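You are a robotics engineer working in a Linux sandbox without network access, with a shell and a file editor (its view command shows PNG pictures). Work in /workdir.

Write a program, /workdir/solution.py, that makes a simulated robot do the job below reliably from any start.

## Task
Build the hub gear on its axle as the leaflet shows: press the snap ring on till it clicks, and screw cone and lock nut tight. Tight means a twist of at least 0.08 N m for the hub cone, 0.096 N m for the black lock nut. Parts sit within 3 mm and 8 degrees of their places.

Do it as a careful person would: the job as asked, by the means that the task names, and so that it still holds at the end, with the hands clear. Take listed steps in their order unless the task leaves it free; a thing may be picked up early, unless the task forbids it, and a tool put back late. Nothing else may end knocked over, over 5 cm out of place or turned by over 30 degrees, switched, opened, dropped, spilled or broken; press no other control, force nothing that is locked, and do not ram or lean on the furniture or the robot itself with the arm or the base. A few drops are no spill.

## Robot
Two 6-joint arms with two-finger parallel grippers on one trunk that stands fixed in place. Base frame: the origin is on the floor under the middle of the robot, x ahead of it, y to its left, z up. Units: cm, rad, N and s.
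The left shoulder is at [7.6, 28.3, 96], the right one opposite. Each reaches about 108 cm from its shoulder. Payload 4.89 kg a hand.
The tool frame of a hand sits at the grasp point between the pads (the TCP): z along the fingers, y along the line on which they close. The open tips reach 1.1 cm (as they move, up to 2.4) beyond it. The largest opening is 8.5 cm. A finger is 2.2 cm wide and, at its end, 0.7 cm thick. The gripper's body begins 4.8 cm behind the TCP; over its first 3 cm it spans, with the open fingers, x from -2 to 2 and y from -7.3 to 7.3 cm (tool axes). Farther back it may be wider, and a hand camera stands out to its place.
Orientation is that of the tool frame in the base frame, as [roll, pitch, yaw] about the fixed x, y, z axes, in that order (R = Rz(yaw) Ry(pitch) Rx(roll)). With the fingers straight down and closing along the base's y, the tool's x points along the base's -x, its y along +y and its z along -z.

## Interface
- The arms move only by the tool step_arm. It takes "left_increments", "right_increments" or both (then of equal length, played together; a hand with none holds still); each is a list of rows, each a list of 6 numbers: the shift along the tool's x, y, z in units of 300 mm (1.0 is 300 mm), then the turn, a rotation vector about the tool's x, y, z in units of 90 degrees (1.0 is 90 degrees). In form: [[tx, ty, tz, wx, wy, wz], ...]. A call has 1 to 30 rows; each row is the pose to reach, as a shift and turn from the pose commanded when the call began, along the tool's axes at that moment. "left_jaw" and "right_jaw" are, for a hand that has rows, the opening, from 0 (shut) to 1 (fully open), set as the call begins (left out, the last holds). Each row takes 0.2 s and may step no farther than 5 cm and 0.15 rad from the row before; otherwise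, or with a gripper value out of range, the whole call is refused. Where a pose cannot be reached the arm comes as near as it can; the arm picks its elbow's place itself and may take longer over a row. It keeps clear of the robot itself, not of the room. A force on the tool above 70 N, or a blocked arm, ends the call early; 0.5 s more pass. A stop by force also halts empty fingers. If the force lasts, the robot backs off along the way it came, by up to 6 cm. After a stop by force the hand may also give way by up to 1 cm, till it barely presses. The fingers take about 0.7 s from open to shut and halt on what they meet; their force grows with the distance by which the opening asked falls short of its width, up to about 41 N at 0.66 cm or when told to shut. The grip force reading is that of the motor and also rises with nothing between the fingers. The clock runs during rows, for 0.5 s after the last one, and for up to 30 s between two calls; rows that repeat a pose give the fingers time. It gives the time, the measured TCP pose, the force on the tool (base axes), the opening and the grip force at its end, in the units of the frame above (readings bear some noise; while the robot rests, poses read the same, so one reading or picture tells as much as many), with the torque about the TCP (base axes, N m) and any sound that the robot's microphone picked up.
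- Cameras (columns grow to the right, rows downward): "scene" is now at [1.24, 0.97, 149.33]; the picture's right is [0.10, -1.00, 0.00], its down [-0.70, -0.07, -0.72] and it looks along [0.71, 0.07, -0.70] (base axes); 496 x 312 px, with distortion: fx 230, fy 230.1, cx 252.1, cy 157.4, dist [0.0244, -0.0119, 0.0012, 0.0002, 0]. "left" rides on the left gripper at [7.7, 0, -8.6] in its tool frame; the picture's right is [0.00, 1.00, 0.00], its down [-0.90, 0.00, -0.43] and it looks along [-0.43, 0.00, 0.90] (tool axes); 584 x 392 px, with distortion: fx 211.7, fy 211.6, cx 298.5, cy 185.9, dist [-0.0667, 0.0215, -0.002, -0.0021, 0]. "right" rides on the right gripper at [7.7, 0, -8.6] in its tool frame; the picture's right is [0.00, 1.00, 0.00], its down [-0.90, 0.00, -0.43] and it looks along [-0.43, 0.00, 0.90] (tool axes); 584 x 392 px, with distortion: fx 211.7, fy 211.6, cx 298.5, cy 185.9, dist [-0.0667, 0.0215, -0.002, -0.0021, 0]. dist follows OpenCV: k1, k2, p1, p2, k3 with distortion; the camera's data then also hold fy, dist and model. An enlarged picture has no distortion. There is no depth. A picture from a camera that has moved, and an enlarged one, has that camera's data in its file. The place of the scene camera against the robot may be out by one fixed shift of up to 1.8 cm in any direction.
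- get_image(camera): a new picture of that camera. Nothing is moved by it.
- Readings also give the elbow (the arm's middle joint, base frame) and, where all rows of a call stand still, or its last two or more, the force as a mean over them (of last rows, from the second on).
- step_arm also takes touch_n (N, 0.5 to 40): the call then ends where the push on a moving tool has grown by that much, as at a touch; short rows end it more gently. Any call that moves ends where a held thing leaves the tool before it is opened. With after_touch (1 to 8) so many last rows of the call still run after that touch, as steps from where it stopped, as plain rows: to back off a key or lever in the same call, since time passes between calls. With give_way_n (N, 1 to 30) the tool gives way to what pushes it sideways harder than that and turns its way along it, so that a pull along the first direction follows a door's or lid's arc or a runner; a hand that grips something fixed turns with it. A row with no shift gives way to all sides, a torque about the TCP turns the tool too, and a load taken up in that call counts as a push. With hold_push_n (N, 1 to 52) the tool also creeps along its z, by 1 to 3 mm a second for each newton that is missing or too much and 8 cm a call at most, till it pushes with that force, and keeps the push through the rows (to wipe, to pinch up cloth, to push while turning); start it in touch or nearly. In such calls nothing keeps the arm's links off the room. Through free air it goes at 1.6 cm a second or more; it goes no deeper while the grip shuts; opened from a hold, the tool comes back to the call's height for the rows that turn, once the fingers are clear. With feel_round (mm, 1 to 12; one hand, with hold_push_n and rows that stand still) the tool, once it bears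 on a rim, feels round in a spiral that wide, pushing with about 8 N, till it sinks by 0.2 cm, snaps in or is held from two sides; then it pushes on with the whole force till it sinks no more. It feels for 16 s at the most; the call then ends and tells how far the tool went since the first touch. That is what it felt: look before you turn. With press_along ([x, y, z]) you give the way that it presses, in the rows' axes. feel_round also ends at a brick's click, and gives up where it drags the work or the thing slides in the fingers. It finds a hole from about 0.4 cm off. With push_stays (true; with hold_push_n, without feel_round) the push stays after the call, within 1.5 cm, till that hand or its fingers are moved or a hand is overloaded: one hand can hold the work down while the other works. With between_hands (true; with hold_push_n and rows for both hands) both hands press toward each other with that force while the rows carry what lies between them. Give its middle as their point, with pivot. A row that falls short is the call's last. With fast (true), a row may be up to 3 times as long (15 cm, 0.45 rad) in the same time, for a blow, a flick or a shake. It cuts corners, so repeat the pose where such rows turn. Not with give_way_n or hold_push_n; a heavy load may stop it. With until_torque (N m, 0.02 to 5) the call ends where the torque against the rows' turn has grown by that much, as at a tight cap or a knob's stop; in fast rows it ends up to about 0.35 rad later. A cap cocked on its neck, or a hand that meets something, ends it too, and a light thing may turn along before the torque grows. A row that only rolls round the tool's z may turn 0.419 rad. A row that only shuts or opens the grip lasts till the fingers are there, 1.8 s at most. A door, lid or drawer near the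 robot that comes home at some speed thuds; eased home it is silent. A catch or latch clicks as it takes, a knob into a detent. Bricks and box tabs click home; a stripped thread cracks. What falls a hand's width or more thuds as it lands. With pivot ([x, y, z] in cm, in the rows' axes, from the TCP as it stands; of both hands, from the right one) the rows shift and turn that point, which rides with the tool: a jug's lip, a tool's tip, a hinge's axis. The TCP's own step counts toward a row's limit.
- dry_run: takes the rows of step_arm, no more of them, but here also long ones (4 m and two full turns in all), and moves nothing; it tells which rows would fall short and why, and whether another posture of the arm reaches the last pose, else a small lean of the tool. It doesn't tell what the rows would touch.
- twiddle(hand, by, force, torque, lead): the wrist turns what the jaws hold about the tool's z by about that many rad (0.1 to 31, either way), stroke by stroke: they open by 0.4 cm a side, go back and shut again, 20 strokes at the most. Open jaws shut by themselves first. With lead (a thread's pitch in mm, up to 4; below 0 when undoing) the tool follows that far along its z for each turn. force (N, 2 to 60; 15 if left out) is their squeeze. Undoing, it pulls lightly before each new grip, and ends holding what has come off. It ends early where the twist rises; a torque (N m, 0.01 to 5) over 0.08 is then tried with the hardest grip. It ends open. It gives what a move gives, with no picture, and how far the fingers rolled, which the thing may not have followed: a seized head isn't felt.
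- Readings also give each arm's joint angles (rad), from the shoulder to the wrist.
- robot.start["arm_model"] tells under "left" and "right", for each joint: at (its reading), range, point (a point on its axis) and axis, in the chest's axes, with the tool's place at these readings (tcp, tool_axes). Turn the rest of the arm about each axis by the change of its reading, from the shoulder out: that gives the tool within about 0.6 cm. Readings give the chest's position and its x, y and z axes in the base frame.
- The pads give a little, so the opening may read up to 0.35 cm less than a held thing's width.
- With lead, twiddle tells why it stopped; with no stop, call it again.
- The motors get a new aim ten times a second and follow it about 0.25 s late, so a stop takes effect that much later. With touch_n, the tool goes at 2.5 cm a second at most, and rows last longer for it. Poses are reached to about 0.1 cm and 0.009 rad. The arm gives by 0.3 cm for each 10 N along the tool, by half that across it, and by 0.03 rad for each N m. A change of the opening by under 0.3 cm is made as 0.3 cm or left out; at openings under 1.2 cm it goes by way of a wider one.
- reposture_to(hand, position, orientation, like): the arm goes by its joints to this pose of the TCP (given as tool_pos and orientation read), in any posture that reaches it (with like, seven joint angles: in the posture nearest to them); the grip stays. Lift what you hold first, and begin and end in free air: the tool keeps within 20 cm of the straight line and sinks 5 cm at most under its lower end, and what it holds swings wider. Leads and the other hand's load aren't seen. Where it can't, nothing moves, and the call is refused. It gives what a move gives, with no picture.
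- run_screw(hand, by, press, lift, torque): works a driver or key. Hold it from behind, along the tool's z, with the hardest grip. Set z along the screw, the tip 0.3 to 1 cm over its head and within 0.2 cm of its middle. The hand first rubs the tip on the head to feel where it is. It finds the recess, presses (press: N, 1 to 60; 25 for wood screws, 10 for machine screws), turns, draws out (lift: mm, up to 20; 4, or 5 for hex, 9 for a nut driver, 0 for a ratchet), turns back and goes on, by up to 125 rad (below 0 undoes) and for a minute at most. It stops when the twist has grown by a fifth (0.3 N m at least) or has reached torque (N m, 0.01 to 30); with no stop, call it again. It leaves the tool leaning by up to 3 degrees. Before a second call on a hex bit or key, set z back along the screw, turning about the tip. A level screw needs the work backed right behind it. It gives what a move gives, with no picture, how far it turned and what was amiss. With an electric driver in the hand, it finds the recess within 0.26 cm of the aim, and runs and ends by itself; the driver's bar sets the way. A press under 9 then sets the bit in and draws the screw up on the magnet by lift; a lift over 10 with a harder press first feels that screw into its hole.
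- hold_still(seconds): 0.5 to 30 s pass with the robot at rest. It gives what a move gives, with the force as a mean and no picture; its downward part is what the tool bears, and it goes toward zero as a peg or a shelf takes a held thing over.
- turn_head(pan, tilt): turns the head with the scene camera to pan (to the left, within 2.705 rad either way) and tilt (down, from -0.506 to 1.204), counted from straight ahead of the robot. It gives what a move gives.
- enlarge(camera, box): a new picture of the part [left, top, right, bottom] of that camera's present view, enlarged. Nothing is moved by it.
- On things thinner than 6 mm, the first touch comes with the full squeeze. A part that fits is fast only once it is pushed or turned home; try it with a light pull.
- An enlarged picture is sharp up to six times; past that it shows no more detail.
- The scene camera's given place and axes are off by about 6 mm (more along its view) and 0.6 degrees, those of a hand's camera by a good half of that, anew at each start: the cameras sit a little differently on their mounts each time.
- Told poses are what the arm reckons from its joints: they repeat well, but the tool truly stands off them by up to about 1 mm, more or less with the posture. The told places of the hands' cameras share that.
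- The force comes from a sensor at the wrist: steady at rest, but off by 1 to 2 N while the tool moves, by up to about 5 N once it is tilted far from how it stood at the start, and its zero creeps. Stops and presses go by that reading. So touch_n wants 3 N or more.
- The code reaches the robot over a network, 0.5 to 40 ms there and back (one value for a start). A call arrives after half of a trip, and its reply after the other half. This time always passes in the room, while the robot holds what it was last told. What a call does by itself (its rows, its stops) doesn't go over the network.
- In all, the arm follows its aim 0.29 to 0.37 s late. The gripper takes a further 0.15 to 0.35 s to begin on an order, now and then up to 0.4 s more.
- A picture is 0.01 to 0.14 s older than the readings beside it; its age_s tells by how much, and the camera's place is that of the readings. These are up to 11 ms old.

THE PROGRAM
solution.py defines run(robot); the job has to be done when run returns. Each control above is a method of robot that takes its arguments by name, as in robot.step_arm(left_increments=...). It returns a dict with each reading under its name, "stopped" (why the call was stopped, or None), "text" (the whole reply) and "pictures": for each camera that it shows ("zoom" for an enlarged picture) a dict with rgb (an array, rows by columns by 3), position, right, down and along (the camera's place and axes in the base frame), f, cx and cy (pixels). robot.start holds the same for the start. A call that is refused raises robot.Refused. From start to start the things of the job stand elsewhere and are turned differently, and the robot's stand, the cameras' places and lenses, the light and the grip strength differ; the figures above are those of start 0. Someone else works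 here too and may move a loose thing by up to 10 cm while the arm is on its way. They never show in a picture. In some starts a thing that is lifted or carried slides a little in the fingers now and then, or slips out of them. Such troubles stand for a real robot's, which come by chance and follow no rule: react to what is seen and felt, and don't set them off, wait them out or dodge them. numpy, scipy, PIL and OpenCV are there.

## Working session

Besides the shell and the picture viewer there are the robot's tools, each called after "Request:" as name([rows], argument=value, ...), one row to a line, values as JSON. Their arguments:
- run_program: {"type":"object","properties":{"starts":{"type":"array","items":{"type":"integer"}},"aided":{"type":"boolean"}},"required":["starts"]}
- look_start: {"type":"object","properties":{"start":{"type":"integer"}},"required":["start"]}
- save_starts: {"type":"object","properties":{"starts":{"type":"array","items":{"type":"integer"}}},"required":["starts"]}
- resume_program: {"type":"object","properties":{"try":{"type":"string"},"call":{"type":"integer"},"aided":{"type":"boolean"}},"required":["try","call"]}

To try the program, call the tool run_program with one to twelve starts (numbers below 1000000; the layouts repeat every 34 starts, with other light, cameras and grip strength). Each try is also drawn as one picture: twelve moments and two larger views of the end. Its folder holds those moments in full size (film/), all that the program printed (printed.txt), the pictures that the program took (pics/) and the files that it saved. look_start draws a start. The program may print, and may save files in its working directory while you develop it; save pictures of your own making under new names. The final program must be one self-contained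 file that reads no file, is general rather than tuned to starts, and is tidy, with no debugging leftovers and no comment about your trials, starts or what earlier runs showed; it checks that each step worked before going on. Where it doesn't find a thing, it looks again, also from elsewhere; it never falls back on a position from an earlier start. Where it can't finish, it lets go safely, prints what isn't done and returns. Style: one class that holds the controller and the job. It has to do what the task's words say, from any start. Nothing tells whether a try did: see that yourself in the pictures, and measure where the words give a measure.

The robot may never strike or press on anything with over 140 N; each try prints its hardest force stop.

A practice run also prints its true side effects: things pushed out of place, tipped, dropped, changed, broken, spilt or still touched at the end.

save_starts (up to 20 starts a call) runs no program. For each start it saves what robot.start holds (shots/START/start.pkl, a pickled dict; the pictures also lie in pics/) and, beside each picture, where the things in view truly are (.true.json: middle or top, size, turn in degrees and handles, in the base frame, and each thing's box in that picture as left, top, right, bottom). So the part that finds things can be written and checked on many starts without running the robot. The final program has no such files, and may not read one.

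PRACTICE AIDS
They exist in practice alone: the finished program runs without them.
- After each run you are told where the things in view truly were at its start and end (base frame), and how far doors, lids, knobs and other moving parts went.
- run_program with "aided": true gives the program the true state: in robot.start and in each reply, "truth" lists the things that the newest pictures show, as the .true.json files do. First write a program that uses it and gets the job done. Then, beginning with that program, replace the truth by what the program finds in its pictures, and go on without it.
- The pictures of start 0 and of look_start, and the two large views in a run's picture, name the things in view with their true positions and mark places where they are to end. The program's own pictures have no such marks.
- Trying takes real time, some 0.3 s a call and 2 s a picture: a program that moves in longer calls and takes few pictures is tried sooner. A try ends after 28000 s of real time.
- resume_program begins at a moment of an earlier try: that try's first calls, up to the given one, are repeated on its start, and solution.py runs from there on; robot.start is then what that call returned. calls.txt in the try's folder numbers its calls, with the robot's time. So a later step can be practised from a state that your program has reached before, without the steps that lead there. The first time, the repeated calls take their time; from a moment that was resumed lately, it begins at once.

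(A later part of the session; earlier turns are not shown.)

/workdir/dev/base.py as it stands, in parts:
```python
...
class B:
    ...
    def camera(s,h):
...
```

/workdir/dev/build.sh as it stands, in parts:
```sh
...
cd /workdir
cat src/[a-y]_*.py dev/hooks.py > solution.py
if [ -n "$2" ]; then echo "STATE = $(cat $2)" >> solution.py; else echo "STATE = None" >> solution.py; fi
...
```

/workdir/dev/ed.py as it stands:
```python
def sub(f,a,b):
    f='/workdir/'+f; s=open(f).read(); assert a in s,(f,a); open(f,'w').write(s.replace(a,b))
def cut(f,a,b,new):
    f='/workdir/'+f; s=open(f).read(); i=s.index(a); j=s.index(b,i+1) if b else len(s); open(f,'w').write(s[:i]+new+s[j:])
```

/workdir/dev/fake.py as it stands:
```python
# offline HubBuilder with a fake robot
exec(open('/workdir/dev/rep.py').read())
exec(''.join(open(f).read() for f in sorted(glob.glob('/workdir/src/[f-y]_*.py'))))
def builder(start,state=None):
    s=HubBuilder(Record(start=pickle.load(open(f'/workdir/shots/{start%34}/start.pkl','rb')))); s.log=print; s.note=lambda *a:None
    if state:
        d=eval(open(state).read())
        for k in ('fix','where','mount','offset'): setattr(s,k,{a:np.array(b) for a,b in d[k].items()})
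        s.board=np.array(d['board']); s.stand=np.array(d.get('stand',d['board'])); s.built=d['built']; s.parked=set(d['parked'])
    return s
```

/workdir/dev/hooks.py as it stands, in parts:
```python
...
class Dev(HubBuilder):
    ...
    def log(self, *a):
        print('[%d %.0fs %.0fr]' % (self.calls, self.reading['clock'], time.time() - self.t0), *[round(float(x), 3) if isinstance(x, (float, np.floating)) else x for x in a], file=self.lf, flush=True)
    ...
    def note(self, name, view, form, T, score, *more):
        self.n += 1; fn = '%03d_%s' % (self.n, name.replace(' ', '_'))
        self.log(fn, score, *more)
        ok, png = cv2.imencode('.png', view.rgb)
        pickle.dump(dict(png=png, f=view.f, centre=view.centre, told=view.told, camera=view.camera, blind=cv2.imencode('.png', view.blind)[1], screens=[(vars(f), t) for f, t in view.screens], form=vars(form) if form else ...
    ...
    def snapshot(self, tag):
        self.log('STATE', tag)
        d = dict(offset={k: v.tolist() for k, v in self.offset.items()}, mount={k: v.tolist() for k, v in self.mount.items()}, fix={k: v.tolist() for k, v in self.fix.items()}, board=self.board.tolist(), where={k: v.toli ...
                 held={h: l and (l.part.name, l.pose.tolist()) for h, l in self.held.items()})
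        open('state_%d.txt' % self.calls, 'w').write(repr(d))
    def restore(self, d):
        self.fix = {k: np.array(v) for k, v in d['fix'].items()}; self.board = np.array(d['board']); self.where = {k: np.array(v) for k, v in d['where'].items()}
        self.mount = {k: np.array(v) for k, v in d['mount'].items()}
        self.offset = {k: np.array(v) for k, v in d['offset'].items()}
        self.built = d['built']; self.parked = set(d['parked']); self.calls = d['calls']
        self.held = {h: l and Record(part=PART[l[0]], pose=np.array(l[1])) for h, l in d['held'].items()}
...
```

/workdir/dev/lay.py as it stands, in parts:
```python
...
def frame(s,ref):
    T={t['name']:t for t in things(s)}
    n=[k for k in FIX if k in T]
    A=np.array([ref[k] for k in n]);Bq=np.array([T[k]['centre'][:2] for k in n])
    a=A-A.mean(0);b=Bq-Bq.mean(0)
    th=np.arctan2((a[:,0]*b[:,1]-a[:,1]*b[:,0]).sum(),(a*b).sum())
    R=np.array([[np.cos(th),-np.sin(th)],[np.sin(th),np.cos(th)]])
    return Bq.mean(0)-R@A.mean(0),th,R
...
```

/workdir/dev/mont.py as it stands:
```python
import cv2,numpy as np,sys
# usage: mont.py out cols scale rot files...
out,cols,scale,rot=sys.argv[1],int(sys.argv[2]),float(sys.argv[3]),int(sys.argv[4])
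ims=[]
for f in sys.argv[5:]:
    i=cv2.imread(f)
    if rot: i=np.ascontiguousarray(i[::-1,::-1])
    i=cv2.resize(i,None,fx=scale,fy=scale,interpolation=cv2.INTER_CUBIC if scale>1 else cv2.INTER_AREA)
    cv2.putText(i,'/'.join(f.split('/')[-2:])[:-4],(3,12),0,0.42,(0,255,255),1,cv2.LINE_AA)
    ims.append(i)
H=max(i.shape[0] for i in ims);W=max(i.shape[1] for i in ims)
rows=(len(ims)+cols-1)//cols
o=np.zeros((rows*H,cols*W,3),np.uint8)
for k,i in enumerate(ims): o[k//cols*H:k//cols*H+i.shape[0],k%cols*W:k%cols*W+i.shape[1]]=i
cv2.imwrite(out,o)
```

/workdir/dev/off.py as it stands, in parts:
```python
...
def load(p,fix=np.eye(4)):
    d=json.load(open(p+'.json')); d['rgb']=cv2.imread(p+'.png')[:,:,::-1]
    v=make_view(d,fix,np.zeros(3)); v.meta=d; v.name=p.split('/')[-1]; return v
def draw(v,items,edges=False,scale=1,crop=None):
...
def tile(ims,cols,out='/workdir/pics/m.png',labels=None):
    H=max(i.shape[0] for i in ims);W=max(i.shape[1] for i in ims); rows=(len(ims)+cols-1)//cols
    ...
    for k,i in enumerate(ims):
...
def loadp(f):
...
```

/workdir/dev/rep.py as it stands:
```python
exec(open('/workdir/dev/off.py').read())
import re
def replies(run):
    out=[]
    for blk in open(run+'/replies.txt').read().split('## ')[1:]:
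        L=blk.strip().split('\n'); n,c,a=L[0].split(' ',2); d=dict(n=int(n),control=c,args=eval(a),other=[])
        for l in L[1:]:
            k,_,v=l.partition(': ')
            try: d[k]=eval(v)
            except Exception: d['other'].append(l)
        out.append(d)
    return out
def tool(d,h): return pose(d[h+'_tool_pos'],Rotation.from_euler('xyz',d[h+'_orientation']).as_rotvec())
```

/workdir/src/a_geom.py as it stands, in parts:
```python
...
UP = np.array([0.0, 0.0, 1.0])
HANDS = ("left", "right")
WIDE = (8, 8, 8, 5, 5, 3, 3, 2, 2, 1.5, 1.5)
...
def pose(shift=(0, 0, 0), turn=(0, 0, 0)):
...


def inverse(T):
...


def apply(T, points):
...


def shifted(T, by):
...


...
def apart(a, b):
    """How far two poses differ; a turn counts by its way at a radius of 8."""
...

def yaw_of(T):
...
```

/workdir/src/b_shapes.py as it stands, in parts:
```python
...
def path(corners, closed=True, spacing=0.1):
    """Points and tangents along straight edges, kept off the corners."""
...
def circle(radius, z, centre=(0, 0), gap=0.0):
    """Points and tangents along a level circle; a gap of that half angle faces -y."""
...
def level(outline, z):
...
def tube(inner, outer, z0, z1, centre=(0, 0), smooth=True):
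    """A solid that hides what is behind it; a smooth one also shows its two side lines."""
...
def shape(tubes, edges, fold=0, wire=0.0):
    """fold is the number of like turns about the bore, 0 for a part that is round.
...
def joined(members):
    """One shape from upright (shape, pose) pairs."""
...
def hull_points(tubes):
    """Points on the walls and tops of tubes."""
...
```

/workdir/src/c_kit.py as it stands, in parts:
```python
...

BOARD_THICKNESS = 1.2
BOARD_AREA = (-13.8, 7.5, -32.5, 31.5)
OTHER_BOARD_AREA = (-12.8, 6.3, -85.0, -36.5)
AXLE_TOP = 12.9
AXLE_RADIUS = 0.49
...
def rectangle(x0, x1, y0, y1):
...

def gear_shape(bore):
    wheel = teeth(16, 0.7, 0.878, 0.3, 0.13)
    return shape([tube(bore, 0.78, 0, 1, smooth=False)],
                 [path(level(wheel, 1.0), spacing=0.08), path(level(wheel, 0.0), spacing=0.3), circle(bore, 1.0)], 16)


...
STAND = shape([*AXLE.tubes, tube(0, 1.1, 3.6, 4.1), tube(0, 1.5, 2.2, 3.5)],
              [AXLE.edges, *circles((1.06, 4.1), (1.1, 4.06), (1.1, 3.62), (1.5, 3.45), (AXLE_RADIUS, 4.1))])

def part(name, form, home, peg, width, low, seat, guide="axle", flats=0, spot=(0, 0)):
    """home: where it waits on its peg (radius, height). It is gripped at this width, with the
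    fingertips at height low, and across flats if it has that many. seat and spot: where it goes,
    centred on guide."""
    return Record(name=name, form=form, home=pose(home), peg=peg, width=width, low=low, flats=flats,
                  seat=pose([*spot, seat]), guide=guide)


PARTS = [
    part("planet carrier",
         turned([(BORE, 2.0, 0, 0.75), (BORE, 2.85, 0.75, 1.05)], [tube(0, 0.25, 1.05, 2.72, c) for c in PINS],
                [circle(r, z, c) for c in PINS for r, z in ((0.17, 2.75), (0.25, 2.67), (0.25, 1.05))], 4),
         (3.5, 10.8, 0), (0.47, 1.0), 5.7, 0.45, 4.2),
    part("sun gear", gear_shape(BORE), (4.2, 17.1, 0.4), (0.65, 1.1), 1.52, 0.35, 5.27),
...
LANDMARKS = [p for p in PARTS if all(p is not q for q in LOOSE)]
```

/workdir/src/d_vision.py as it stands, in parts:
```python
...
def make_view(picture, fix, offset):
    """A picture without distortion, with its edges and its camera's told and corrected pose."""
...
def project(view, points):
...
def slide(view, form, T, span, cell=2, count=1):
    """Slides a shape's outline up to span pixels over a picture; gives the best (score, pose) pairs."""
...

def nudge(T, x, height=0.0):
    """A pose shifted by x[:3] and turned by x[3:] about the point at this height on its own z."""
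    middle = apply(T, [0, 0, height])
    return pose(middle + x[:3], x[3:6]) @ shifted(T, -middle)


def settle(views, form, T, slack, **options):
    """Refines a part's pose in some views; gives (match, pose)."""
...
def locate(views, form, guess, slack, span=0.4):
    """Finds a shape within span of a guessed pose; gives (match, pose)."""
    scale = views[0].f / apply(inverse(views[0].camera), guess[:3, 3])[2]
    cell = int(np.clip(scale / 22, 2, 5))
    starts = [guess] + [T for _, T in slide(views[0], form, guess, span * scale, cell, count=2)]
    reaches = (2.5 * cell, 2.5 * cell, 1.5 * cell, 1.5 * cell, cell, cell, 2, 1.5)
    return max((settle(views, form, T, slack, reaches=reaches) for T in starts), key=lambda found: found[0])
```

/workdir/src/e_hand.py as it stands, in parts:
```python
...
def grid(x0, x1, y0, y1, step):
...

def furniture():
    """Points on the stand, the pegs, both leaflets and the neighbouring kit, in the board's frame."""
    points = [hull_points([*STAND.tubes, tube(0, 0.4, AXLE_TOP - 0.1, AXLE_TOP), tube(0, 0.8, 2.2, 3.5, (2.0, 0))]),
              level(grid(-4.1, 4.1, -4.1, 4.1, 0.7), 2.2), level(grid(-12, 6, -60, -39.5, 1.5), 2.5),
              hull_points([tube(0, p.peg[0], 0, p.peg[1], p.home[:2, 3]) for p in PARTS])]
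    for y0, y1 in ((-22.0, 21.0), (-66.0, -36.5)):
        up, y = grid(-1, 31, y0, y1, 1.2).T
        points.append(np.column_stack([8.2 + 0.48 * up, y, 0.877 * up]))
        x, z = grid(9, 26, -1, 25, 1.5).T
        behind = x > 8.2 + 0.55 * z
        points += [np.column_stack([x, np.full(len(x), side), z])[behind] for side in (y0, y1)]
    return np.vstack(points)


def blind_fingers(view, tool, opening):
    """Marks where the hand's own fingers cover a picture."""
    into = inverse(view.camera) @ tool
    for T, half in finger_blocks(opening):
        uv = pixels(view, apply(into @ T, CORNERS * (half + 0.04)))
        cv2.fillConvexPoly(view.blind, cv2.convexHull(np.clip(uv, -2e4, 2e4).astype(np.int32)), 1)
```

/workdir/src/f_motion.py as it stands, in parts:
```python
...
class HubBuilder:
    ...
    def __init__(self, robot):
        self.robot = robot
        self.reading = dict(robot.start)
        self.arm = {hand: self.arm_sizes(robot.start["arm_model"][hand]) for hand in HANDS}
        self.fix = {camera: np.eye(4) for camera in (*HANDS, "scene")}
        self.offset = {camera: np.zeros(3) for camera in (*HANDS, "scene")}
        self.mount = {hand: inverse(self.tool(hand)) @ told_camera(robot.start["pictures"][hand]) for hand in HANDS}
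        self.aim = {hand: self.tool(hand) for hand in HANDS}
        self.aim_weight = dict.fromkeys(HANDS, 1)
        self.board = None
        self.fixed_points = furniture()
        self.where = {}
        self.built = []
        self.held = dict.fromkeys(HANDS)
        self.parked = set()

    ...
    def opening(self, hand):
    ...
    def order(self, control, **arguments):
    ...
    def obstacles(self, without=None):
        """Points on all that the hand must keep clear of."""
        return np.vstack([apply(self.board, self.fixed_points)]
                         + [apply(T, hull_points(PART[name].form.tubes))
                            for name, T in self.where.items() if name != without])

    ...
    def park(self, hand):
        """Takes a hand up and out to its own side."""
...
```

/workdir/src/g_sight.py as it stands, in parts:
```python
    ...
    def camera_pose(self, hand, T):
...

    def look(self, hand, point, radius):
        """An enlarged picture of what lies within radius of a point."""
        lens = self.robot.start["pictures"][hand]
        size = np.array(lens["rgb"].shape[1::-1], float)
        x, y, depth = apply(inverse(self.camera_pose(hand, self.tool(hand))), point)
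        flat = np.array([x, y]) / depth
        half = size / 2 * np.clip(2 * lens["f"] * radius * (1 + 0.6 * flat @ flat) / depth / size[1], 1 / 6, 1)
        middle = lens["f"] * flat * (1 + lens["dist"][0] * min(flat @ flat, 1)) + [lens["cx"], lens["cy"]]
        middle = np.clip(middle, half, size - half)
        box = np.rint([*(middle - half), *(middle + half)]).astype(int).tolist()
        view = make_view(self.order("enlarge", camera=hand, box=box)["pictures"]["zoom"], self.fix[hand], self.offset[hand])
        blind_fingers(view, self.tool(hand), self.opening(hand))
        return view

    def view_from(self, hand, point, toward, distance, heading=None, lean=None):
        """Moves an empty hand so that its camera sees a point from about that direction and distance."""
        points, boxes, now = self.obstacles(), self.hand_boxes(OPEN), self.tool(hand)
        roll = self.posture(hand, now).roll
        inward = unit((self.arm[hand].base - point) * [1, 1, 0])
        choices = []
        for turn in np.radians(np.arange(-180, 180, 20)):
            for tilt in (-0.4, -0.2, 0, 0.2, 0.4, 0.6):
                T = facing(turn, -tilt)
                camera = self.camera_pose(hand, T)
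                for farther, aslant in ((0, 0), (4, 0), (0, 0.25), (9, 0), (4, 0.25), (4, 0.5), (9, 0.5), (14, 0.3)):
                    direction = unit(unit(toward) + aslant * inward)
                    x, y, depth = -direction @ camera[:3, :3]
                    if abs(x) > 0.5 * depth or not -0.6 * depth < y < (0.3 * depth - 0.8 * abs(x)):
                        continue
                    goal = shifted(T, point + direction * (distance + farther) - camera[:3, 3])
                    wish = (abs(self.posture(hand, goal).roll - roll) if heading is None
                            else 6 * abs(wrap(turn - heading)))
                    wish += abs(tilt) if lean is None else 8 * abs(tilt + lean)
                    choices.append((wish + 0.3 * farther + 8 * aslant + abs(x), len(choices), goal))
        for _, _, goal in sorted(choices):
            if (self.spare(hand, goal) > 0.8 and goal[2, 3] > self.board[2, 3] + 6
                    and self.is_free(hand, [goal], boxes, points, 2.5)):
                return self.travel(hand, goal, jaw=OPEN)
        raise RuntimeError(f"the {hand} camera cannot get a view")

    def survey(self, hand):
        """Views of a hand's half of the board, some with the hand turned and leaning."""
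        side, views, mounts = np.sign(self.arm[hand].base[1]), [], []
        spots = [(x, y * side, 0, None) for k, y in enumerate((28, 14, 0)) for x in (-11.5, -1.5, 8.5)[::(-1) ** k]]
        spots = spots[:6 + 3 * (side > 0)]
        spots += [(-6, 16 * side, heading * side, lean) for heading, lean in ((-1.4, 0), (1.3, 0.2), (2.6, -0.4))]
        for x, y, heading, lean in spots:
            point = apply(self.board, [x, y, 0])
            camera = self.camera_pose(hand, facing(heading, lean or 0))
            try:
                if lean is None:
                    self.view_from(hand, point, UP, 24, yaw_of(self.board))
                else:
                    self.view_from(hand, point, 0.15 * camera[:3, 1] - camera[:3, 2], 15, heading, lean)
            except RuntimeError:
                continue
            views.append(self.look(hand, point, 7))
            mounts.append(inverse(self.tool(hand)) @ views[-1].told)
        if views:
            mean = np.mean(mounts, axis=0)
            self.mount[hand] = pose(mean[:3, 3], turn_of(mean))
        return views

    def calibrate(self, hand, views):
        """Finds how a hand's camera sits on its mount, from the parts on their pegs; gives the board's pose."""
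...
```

View /workdir/pics/m.png

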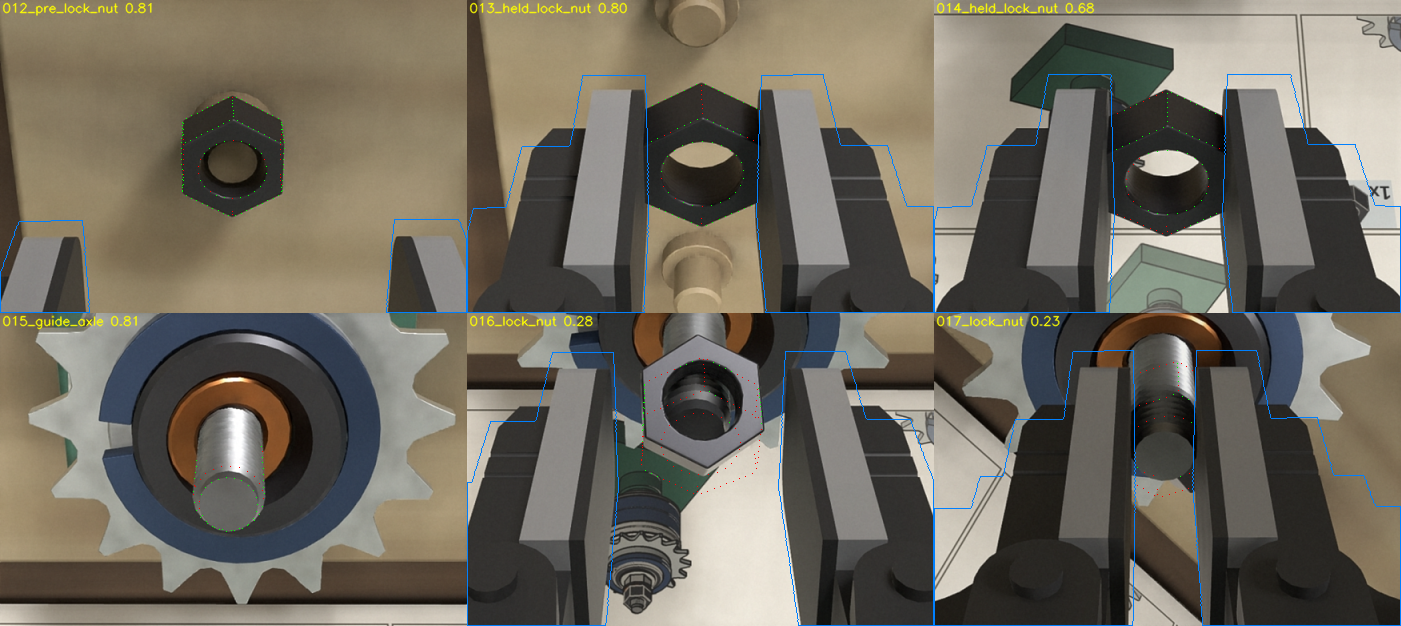

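```bash
cd /workdir
cat > dev/t.py <<'E'
exec(open('/workdir/dev/rep.py').read())
for f in sorted(glob.glob('runs/012*/01[34]*.pkl'))+sorted(glob.glob('runs/011*/00[346]*.pkl'))+sorted(glob.glob('runs/007*/*held*.pkl')):
    v,form,T=loadp(f); r=v.meta['reading']
    h=min(HANDS,key=lambda h:np.linalg.norm(tool(r,h)[:3,3]-T[:3,3])); G=tool(r,h)
    G=shifted(G,(v.told[:3,3]-apply(G,[7.7,0,-8.6]))*0)
    m,S=settle([v],form,T,[.5,.5,.5,.2,.2,.2*bool(form.fold)],reaches=WIDE)
    L=inverse(G)@S; L0=inverse(G)@T
    print('%-28s'%v.name,'%.2f %.2f'%(v.meta['score'],m),L0[:3,3],L[:3,3]-L0[:3,3],np.degrees(L[:2,2]-L0[:2,2]).round(1))
E
python3 dev/t.py; python3 dev/mont.py pics/m.png 4 0.7 0 shots/{1,2,3,4,5,6,7,8,9,14,16,17}/pics/*scene.png
```

```text
013_held_lock_nut            0.80 0.80 [ 0.141 -0.027  2.528] [-0.007 -0.001  0.008] [0.1 0.1]
014_held_lock_nut            0.68 0.90 [-0.001 -0.037  2.533] [ 0.127 -0.017 -0.187] [-0.3  0.6]
003_held_hub_cone            0.68 0.86 [-0.094 -0.005  3.326] [-0.09  0.    0.01] [ 4.2 -0.3]
004_held_hub_cone            0.67 0.77 [-0.089 -0.006  3.33 ] [-0.059 -0.001 -0.026] [ 3.7 -0.2]
006_cone                     0.00 0.61 [-0.089 -0.006  3.33 ] [ 0.069 -0.025 -0.192] [ 2.  -0.3]
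008_held_planet_carrier      0.56 0.61 [-0.874  0.076  2.3  ] [ 0.094 -0.004 -0.09 ] [-0.4  0.4]
009_held_planet_carrier      0.56 0.64 [-0.865  0.078  2.274] [ 0.111 -0.003 -0.107] [-0.3  0.3]
014_held_sun_gear            0.77 0.74 [-0.823  0.108  2.726] [-0.009 -0.002  0.003] [0.5 0.2]
015_held_sun_gear            0.77 0.77 [-0.865  0.017  2.707] [-0.003  0.     0.003] [ 0.  -0.1]
020_held_planet_gear_1       0.92 0.92 [ 0.117 -0.014  2.994] [-0.02   0.002  0.028] [ 0.1 -0.1]
021_held_planet_gear_1       0.91 0.91 [ 0.071 -0.028  2.991] [ 0.031  0.001 -0.043] [-0.1 -0.1]
025_held_planet_gear_2       0.92 0.92 [-0.121 -0.006  2.983] [-0.011 -0.     0.016] [-0.  0.]
026_held_planet_gear_2       0.86 0.86 [-0.078 -0.043  2.981] [-0.003  0.001  0.004] [ 0. -0.]
031_held_planet_gear_3       0.94 0.94 [ 0.125 -0.023  3.012] [-0.011  0.002  0.014] [ 0.1 -0.1]
032_held_planet_gear_3       0.32 0.87 [ 0.256 -0.034  3.002] [-0.002  0.009  0.244] [-6.  -0.2]
037_held_planet_gear_4       0.81 0.82 [-0.63  -0.032  2.919] [ 0.011 -0.    -0.023] [0.3 0. ]
038_held_planet_gear_4       0.85 0.90 [-0.647 -0.014  2.909] [ 0.066  0.003 -0.086] [-0.1 -0.3]
042_held_carrier_plate       0.70 0.70 [ 0.135 -0.004  1.876] [-0.01   0.001  0.014] [ 0.1 -0.1]
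043_held_carrier_plate       0.64 0.69 [-0.069 -0.006  1.862] [ 0.088 -0.    -0.112] [-0.6 -0.4]
048_held_gear_ring           0.77 0.77 [-1.056 -0.063  2.803] [ 0.009 -0.001 -0.006] [-0.1  0. ]
049_held_gear_ring           0.74 0.74 [-1.086  0.081  2.773] [ 0.011  0.001 -0.008] [-0.1 -0. ]
053_held_clutch              0.80 0.79 [-0.642 -0.071  2.521] [ 0.021  0.    -0.022] [-0.2 -0. ]
054_held_clutch              0.87 0.84 [-0.729 -0.016  2.478] [ 0.014 -0.001 -0.008] [-0.3  0. ]
058_held_clutch_spring       0.46 0.52 [-0.757 -0.078  2.893] [ 0.054 -0.006 -0.068] [-0.  -0.1]
059_held_clutch_spring       0.43 0.45 [-0.964  0.07   2.797] [ 0.029 -0.014 -0.047] [0.5 1. ]
063_held_spring_collar       0.64 0.68 [-0.556  0.006  2.41 ] [ 0.092 -0.004 -0.096] [-2.   0.3]
064_held_spring_collar       0.74 0.76 [-0.623  0.07   2.372] [ 0.08  -0.001 -0.084] [-1.6  0.1]
068_held_ball_ring           0.61 0.62 [ 0.212 -0.014  2.478] [ 0.003 -0.001 -0.007] [-0.1 -0.1]
069_held_ball_ring           0.61 0.61 [ 0.207 -0.014  2.48 ] [ 0.003 -0.    -0.004] [-0.  -0.1]
074_held_ball_cage           0.63 0.62 [ 0.059 -0.015  2.103] [-0.001 -0.001  0.001] [0. 0.]
075_held_ball_cage           0.62 0.60 [ 0.056 -0.019  2.102] [ 0.008 -0.    -0.011] [-0.  -0.1]
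080_held_driver              0.81 0.81 [ 0.166 -0.03   3.344] [ 0.001  0.001 -0.003] [ 0. -0.]
081_held_driver              0.80 0.80 [ 0.181 -0.013  3.326] [ 0.008 -0.    -0.013] [-0. -0.]
086_held_hub_sprocket        0.79 0.79 [ 0.098 -0.026  2.634] [ 0.011  0.002 -0.012] [-0.  -0.1]
087_held_hub_sprocket        0.75 0.75 [ 0.111 -0.014  2.634] [ 0.001  0.    -0.001] [-0. -0.]
092_held_snap_ring           0.98 0.98 [ 0.161 -0.012  2.25 ] [ 0.007 -0.    -0.01 ] [-0.1 -0.1]
093_held_snap_ring           0.92 0.92 [ 0.161 -0.029  2.25 ] [-0. -0.  0.] [0. 0.]
```

View /workdir/pics/m.png

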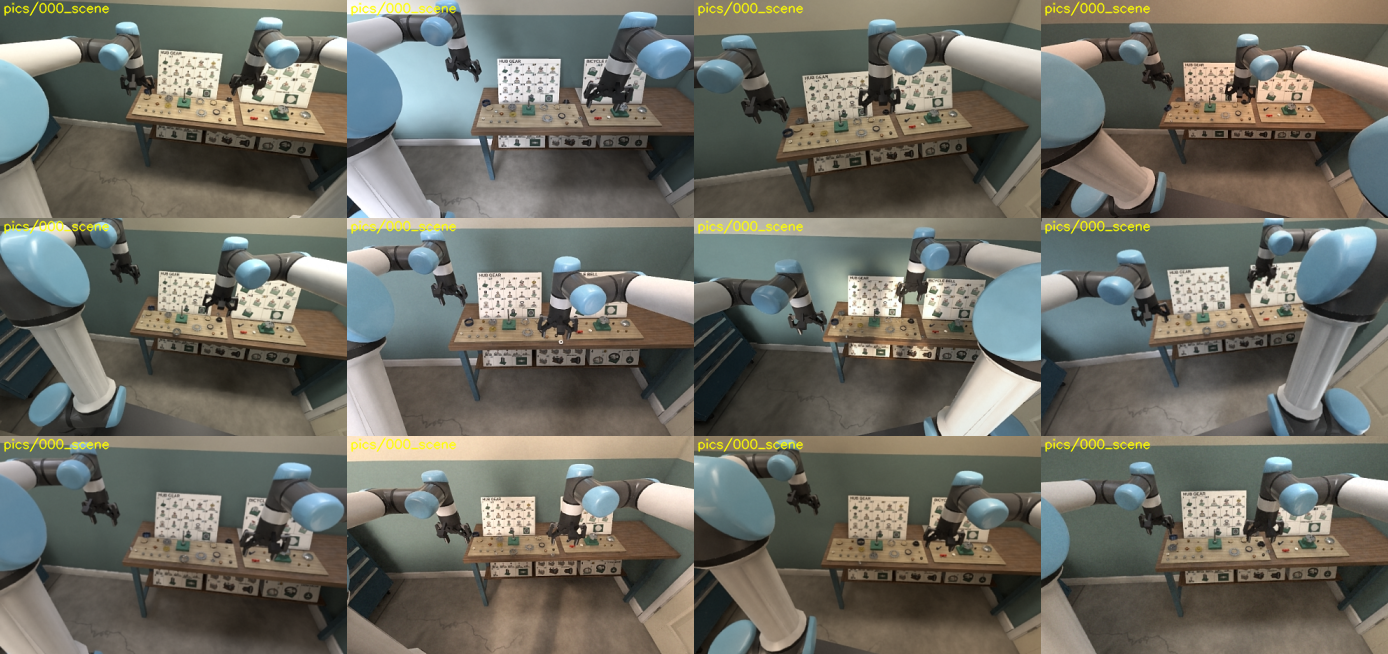

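```bash
cd /workdir
ls runs/007*/pics | grep png | head -30 | tr '\n' ' '; python3 dev/mont.py pics/m.png 4 0.6 0 $(ls runs/007*/pics/*zoom*.png | head -27 | sed -n '1,6p;16,25p')
```

```text
000_left.png 000_right.png 000_scene.png 004_zoom.png 006_zoom.png 008_zoom.png 011_zoom.png 013_zoom.png 015_zoom.png 018_zoom.png 022_zoom.png 025_zoom.png 027_zoom.png 030_zoom.png 032_zoom.png 036_zoom.png 038_zoom.png 041_zoom.png 047_zoom.png 049_zoom.png 051_zoom.png 054_zoom.png 056_zoom.png 058_zoom.png 061_zoom.png 063_zoom.png 066_zoom.png 070_zoom.png 074_zoom.png 076_zoom.png 
```

View /workdir/pics/m.png

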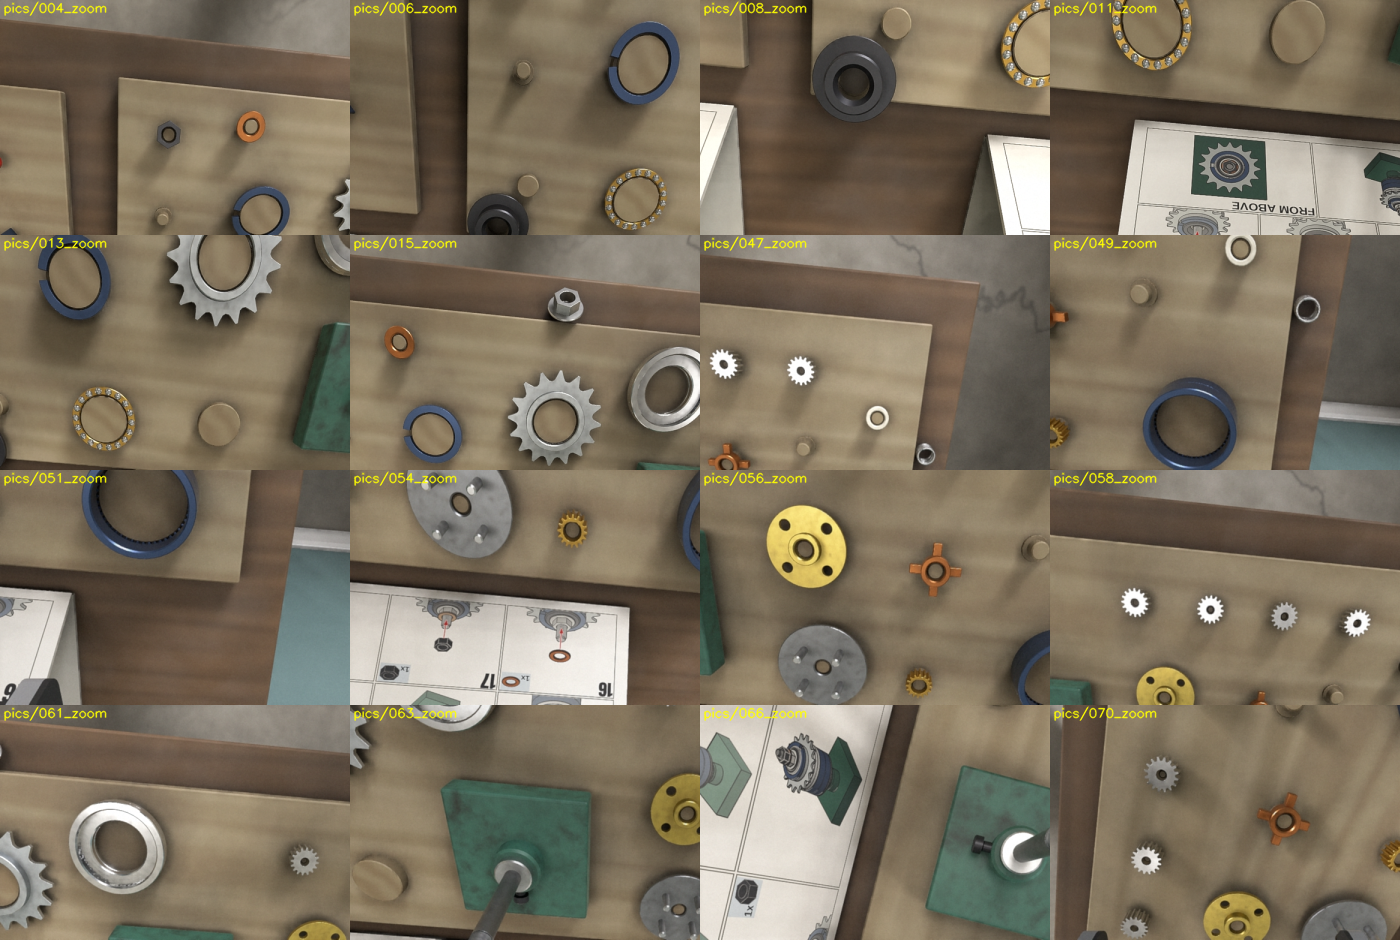

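```bash
cd /workdir && python3 - <<'E'
exec(open('dev/ed.py').read())
sub('src/c_kit.py','''

def part(name''','''BOARD = shape([tube(0, AXLE_RADIUS, 4.1, AXLE_TOP)],
              [path(level(rectangle(*BOARD_AREA), 0), spacing=2), path(level(rectangle(-4, 4, -4, 4), 2.2), spacing=1),
               path([[-4, -4, 0], [-4, 4, 0]], False, 1), path(on_leaflet(rectangle(0, 29.7, -21.6, 20.5)), spacing=1.2)])


def part(name''')
sub('src/c_kit.py','''def gear_shape''','''def on_leaflet(points):
    """Points given as (way up the leaning leaflet, y), in the board's frame."""
    return np.column_stack([8.25 + 0.485 * points[:, 0], points[:, 1], 0.875 * points[:, 0] - 1.0])


def gear_shape''')
E
cat dev/lay.py | head -40
cat > dev/t.py <<'E'
exec(open('/workdir/dev/rep.py').read())
def tb(k):
    tr=json.load(open(glob.glob(f'/workdir/shots/{k}/pics/*scene.true.json')[0])); tr=tr if isinstance(tr,list) else tr['things']
    A=[];Q=[]
    for p in LANDMARKS:
        c=[t for t in tr if t['name']==p.name]
        if c: A.append(p.home[:2,3]);Q.append(c[0]['centre'][:2])
    A=np.array(A);Q=np.array(Q);a=A-A.mean(0);b=Q-Q.mean(0);th=np.arctan2((a[:,0]*b[:,1]-a[:,1]*b[:,0]).sum(),(a*b).sum())
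    return pose([*Q.mean(0),75.2],UP*th)@pose([*-A.mean(0),0])
ims=[]
for k in (1,2,8,14):
    v=load(f'shots/{k}/pics/000_scene'); B=tb(k); c=project(v,B[:3,3]).astype(int)*3
    ims.append(draw(v,[(BOARD,B)],scale=3)[max(c[1]-260,0):c[1]+130,c[0]-330:c[0]+330])
tile(ims,2)
E
python3 dev/t.py
```

```text
import json,numpy as np
def things(s):
    th={}
    for c in ['scene','left','right']:
        d=json.load(open(f'/workdir/shots/{s}/pics/000_{c}.true.json'))
        for t in d['things']:
            th[(t['name'],tuple(t['centre']))]=t
    return list(th.values())
FIX=['sun gear','carrier plate','clutch','spring collar','ball cage','hub sprocket','lock washer']
def frame(s,ref):
    T={t['name']:t for t in things(s)}
    n=[k for k in FIX if k in T]
    A=np.array([ref[k] for k in n]);Bq=np.array([T[k]['centre'][:2] for k in n])
    a=A-A.mean(0);b=Bq-Bq.mean(0)
    th=np.arctan2((a[:,0]*b[:,1]-a[:,1]*b[:,0]).sum(),(a*b).sum())
    R=np.array([[np.cos(th),-np.sin(th)],[np.sin(th),np.cos(th)]])
    return Bq.mean(0)-R@A.mean(0),th,R
ref={t['name']:np.array(t['centre'][:2])-[82,4] for t in things(0)}
if __name__=='__main__':
    acc={}
    for s in range(20):
        o,th,R=frame(s,ref)
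        line=f'{s:2d} o={o.round(1)} th={np.degrees(th):5.1f} '
        pl=[]
        for t in things(s):
            p=R.T@(np.array(t['centre'][:2])-o)
            nm=t['name']
            if nm=='planet gear': nm+=str(int(round((p[1]-6.4)/5)))
            acc.setdefault(nm,[]).append([*p,t['centre'][2],(t['yaw']-np.degrees(th)+90+180)%360-180,t['tilt'],s,*t['centre'][:2]])
        print(line,len(things(s)))
    np.set_printoptions(suppress=True,linewidth=150)
    for k,v in acc.items():
        v=np.array(v)
        if v[:,:2].std(0).max()<0.2: print(k,v[:,:4].mean(0).round(3),v[:,:4].std(0).round(2))
        else: print(k);print(v.round(1))
```

View /workdir/pics/m.png

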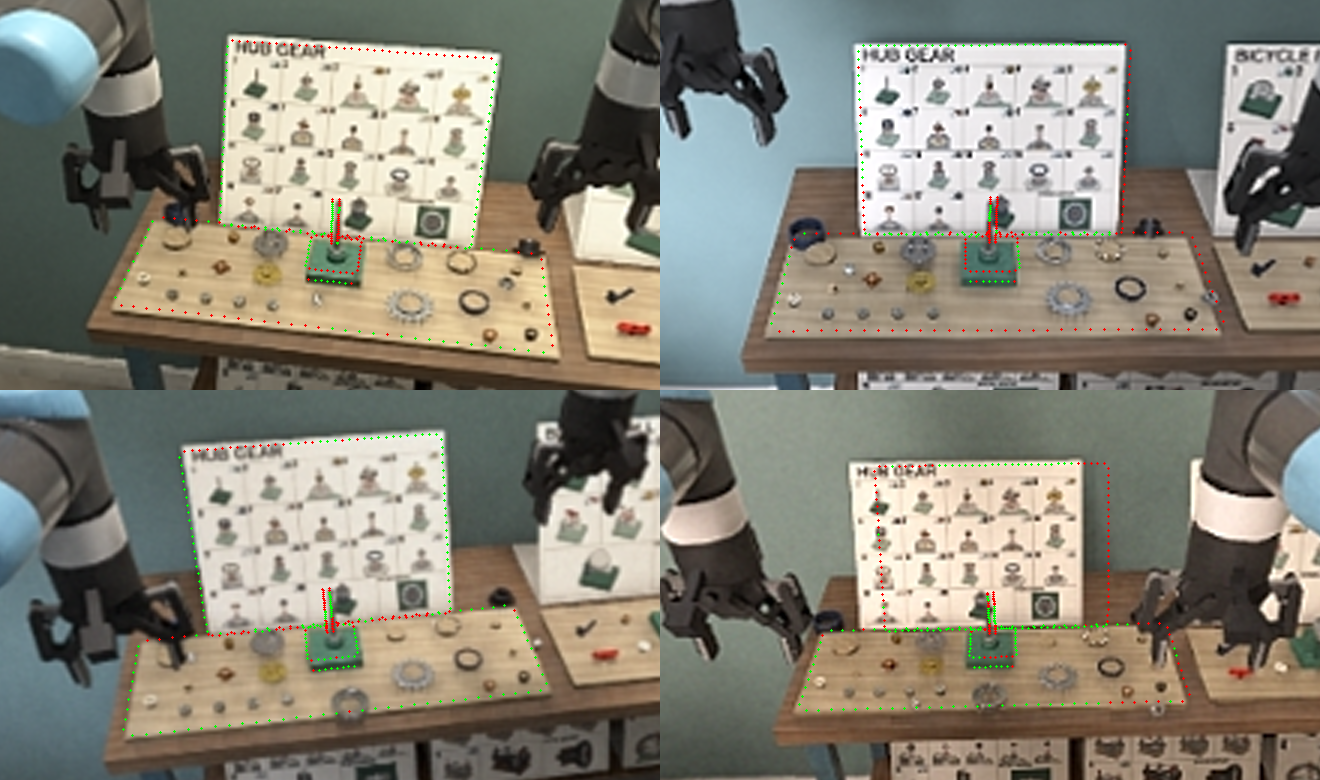

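```bash
cd /workdir && python3 - <<'E'
exec(open('dev/ed.py').read())
cut('src/c_kit.py','BOARD = shape','def part(name','''LEAFLET = shape([tube(0, 0, 0, 0)], [path(on_leaflet([[3, -21], [30, -21], [30, 21], [3, 21]]), False, 0.8)])


''')
sub('src/c_kit.py','''    return np.column_stack([8.25 + 0.485 * points[:, 0], points[:, 1], 0.875 * points[:, 0] - 1.0])''','''    up, y = np.transpose(points)
    return np.column_stack([8.25 + 0.485 * up, y, 0.875 * up - 1.0])''')
open('src/c_kit.py','a').write('''PEGGED = joined([(p.form, p.home) for p in LANDMARKS])
BOARD = shape([tube(0, AXLE_RADIUS, 0, 1, smooth=False)],
              [path(level(rectangle(*BOARD_AREA), 0), spacing=1.8), path(level(rectangle(-4, 4, -4, 4), 2.2), spacing=1),
               path([[-4, -4, 0], [-4, 4, 0]], False, 0.8), path(on_leaflet([[30, -15], [30, 15]]), False, 2),
               *[circle(p.form.radius, p.home[2, 3] + 0.3, p.home[:2, 3])[::6] for p in LANDMARKS if p.form.radius > 2]])
''')
s=open('dev/t.py').read(); i=s.index('def tb'); j=s.index('ims=[]'); open('dev/rep.py','a').write(s[i:j])
E
cat > dev/t.py <<'E'
exec(open('/workdir/dev/rep.py').read())
ims=[]
for k in range(20):
    v=load(f'shots/{k}/pics/000_scene'); B=tb(k); t0=time.time()
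    found=[hit for x,y in grid(62,104,-42,42,14.1) for yaw in np.radians(np.arange(-24,25,3)) for hit in slide(v,BOARD,pose([x,y,75.2],UP*yaw),20)]
    found.sort(key=lambda h:-h[0])
    fits=sorted([settle([v],BOARD,T,[5,5,0,0,0,.1],reaches=WIDE) for _,T in found[:10]],key=lambda h:-h[0])
    m,T=fits[0]; wrong=[h[0] for h in found if apart(h[1],T)>8]
    L=max((settle([v],LEAFLET,T@pose([0,y,0]),[1,5,1,0,0,.03]) for y in np.arange(-12,13,2)),key=lambda h:h[0])
    print(k,'%.2f %.2f %.2f'%(found[0][0],wrong[0],m),(inverse(B)@T)[:2,3],np.degrees(yaw_of(inverse(B)@T)).round(1),'leaf %.2f'%L[0],(inverse(T)@L[1])[:3,3],np.degrees(yaw_of(inverse(T)@L[1])).round(1),'%.1fs'%(time.time()-t0))
E
python3 dev/t.py
```

```text
0 0.47 0.37 0.76 [-0.189 -0.887] -0.9 leaf 0.98 [ 0.571 -0.4   -0.226] -0.2 0.4s
1 0.46 0.31 0.72 [-0.929 -0.573] 0.5 leaf 1.00 [-0.168 -0.338  1.089] -0.3 0.4s
2 0.45 0.32 0.83 [-1.195  0.64 ] -0.1 leaf 1.00 [ 0.826 -0.254  0.011] -0.6 0.4s
3 0.43 0.30 0.66 [1.052 1.141] 0.3 leaf 0.86 [0.652 0.15  1.242] -0.1 0.4s
4 0.48 0.32 0.78 [-2.084  1.367] 1.1 leaf 0.69 [ 0.118 -0.839 -0.123] -0.5 0.4s
5 0.49 0.33 0.73 [2.056 1.137] -0.2 leaf 0.90 [-0.056 -0.164  1.325] -0.3 0.4s
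6 0.50 0.32 0.73 [-0.932 -0.059] -1.4 leaf 1.00 [ 0.735 -0.102  0.172] 0.4 0.3s
7 0.45 0.30 0.61 [-0.402  1.629] -1.3 leaf 0.92 [0.689 0.554 1.078] 0.1 0.3s
8 0.42 0.32 0.71 [-0.546 -0.441] -0.1 leaf 1.00 [ 0.134 -0.384  0.603] -0.5 0.4s
9 0.48 0.29 0.78 [-0.844 -0.018] -0.3 leaf 1.00 [ 0.422 -0.305  0.091] -0.6 0.3s
10 0.42 0.30 0.78 [-1.008  2.31 ] 0.2 leaf 0.96 [1.05  0.604 0.037] -0.1 0.4s
11 0.43 0.31 0.50 [-0.132 -0.326] -0.8 leaf 0.66 [-0.731  0.662 -0.279] 0.1 0.4s
12 0.48 0.30 0.79 [-1.066  2.015] 0.2 leaf 0.99 [ 0.39  -0.36   0.326] -0.0 0.3s
13 0.49 0.32 0.81 [0.201 1.077] 0.5 leaf 1.00 [ 0.377 -0.462  0.606] -0.3 0.3s
14 0.46 0.36 0.78 [-0.715  0.531] -0.6 leaf 1.00 [0.957 3.922 0.293] -0.3 0.3s
15 0.50 0.34 0.81 [-2.702  0.563] 1.1 leaf 0.90 [ 0.39  -0.489 -0.315] -0.4 0.3s
16 0.49 0.34 0.74 [ 1.019 -1.274] -0.8 leaf 1.00 [ 0.124 -0.244  0.733] -0.6 0.3s
17 0.45 0.30 0.74 [ 0.385 -0.424] -0.7 leaf 0.93 [ 0.44  -0.366  0.473] -0.5 0.3s
18 0.48 0.38 0.71 [-2.507  1.254] -0.3 leaf 0.92 [ 0.547 -0.252  0.101] -0.7 0.4s
19 0.50 0.31 0.72 [0.072 0.861] 0.6 leaf 0.88 [0.636 0.259 1.432] 0.3 0.4s
```

```bash
cd /workdir && python3 - <<'E'
exec(open('dev/ed.py').read())
cut('src/e_hand.py','def furniture','def blind_fingers','''def easel_points(y0, y1):
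    """Points on a leaning leaflet and the two sides of its prop."""
    x, z = grid(9, 26, -1, 25, 1.5).T
    sides = [np.column_stack([x, np.full(len(x), y), z])[x > 8.8 + 0.55 * z] for y in (y0, y1)]
    return np.vstack([on_leaflet(grid(0, 31.5, y0, y1, 1.2)) - [0.2, 0, 0], *sides])


STAND_POINTS = np.vstack([hull_points([*STAND.tubes, tube(0, 0.8, 2.2, 3.5, (2.0, 0))]),
                          level(grid(-4.1, 4.1, -4.1, 4.1, 0.7), 2.2)])
LEAFLET_POINTS = easel_points(-21.6, 21.6)
BOARD_POINTS = np.vstack([hull_points([tube(0, p.peg[0], 0, p.peg[1], p.home[:2, 3]) for p in PARTS]),
                          level(grid(-12, 6, -60, -39.5, 1.5), 2.5), easel_points(-66.0, -36.5)])


''')
sub('src/f_motion.py','''        self.board = None
        self.fixed_points = furniture()
''','''        self.board = self.stand = self.leaflet = None
''')
sub('src/f_motion.py','''        return np.vstack([apply(self.board, self.fixed_points)]
''','''        return np.vstack([apply(self.board, BOARD_POINTS), apply(self.stand, STAND_POINTS),
                          apply(self.board @ self.leaflet, LEAFLET_POINTS)]
''')
sub('src/c_kit.py','BOARD_THICKNESS = 1.2\n','BENCH_HEIGHT = 74.0\nBOARD_THICKNESS = 1.2\n')
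cut('src/g_sight.py','    def look(','    def view_from','''    def enlarged(self, camera, where, point, radius):
        """An enlarged view, by a camera at that pose, of what lies within radius of a point."""
        lens = self.robot.start["pictures"][camera]
        size = np.array(lens["rgb"].shape[1::-1], float)
        x, y, depth = apply(inverse(where), point)
        flat = np.array([x, y]) / depth
        half = size / 2 * np.clip(2 * lens["f"] * radius * (1 + 0.6 * flat @ flat) / depth / size[1], 1 / 6, 1)
        middle = lens["f"] * flat * (1 + lens["dist"][0] * min(flat @ flat, 1)) + [lens["cx"], lens["cy"]]
        middle = np.clip(middle, half, size - half)
        box = np.rint([*(middle - half), *(middle + half)]).astype(int).tolist()
        picture = self.order("enlarge", camera=camera, box=box)["pictures"]["zoom"]
        return make_view(picture, self.fix[camera], self.offset[camera])

    def look(self, hand, point, radius):
        view = self.enlarged(hand, self.camera_pose(hand, self.tool(hand)), point, radius)
        blind_fingers(view, self.tool(hand), self.opening(hand))
        return view

    def find_board(self):
        """Finds the board and its leaflet roughly, with the head's camera."""
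        for pan in (self.reading["head pan, tilt"][0], 0.0, 0.35, -0.35):
            self.order("turn_head", pan=pan, tilt=0.7)
            picture = self.order("get_image", camera="scene")["pictures"]["scene"]
            view = make_view(picture, self.fix["scene"], self.offset["scene"])
            hits = [hit for x, y in grid(55, 111, -56, 56, 14.1) for yaw in np.radians(np.arange(-33, 34, 3))
                    for hit in slide(view, BOARD, pose([x, y, BENCH_HEIGHT + BOARD_THICKNESS], UP * yaw), 20)]
            slack = [5, 5, 0, 0, 0, 0.1]
            board = best(settle([view], BOARD, T, slack, reaches=WIDE) for _, T in ranked(hits)[:12])[1]
            view = self.enlarged("scene", view.camera, apply(board, [6, 0, 8]), 30)
            score, self.board = settle([view], BOARD, board, slack, reaches=WIDE)
            leaflet = best(settle([view], LEAFLET, self.board @ pose([0, y, 0]), [2, 5, 0.5, 0, 0, 0.05], reaches=WIDE)
                           for y in range(-12, 13))[1]
            self.note("board", view, BOARD, self.board, score, (inverse(self.board) @ leaflet)[:3, 3])
            if score > 0.35:
                self.stand = self.board
                self.leaflet = inverse(self.board) @ leaflet
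                self.leaflet[:3, 3] = min(self.leaflet[0, 3], 0), self.leaflet[1, 3], 0
                return
        raise RuntimeError("the board with the kit is not in sight")

    def close_in(self, hand):
        """Corrects the board's pose by the parts on their pegs, seen from well above."""
        side = np.sign(self.arm[hand].base[1])
        for x, distance in ((-6, 34), (-9, 38), (-3, 31)):
            point = apply(self.board, [x, 19 * side, 0])
            self.view_from(hand, point, UP - 0.25 * self.board[:3, 0], distance, yaw_of(self.board))
            view = self.look(hand, point, 13)
            score, board = best(locate([view], PEGGED, pose(point, UP * yaw) @ shifted(self.board, -point),
                                       [2, 2, 1, 0, 0, 0.05], 7) for yaw in (-0.04, -0.02, 0, 0.02, 0.04))
            self.note("close", view, PEGGED, board, score, (inverse(self.board) @ board)[:3, 3])
            if score > 0.4:
                self.board = self.stand = board
                return
        raise RuntimeError("the parts are not on their pegs")

    def map_bench(self):
        """Finds the board and sets both hand cameras by it; gives their views."""
        for hand in HANDS:
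            self.park(hand)
        self.find_board()
        self.close_in("right")
        views = self.survey("right")
        self.board = self.stand = self.calibrate("right", views)
        more = self.survey("left")
        self.offset["left"] = (self.board - self.calibrate("left", more))[:3, 3]
        self.aim["left"] = shifted(self.aim["left"], self.offset["left"])
        for view in more:
            view.camera = shifted(view.camera, self.offset["left"])
        return views + more

''')
cut('src/g_sight.py','        spots = [(x, y','        for x, y, heading, lean','''        spots = [(x, y * side, 0, None) for k, y in enumerate((30, 18, 6)) for x in (-11.5, -1.5, 8.5)[::(-1) ** k]]
        spots += [(x, y * side, heading * side, lean) for x, y, heading, lean in (
            (-7, 12, -0.5, 0.3), (-8, 20, -1.5, 0), (-7, 14, 0, -0.4), (-8, 22, 1.2, 0.2), (-7, 13, 1.8, 0), (-7, 18, 2.6, -0.4))]
''')
sub('src/g_sight.py','camera[:3, 2], 15, heading','camera[:3, 2], 17, heading')
sub('src/d_vision.py','''def nudge(''','''def ranked(found):
    return sorted(found, key=lambda pair: -pair[0])


def best(found):
    return ranked(found)[0]


def nudge(''')
sub('src/d_vision.py','max((settle(views, form, T, slack, reaches=reaches) for T in starts), key=lambda found: found[0])','best(settle(views, form, T, slack, reaches=reaches) for T in starts)')
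sub('dev/hooks.py',"board=self.board.tolist(),","board=self.board.tolist(), stand=self.stand.tolist(), leaflet=self.leaflet.tolist(),")
sub('dev/hooks.py',"        self.mount = {k: np.array(v) for k, v in d['mount']","        self.stand = np.array(d.get('stand', d['board'])); self.leaflet = np.array(d.get('leaflet', pose([0, -.5, 0])))\n        self.mount = {k: np.array(v) for k, v in d['mount']")
sub('dev/hooks.py',"        self.built = d['built'];","        self.aim = {h: self.tool(h) for h in HANDS}\n        self.built = d['built'];")
sub('dev/fake.py',"s.built=d","s.leaflet=np.array(d.get('leaflet',pose([0,-.5,0]))); s.built=d")
E
cat > dev/exp5.py <<'E'

def run(robot):
    s = Dev(robot)
    try:
        s.log(time.time())
        views = s.map_bench(); s.log('board', s.board[:3, 3], np.degrees(yaw_of(s.board)), s.offset['left'])
        for v in views: s.note('tile', v, None, None, 0)
        s.snapshot('end'); s.log(time.time())
    except Exception:
        s.log(traceback.format_exc())
E
dev/build.sh dev/exp5.py
```

```text
(no output)
```

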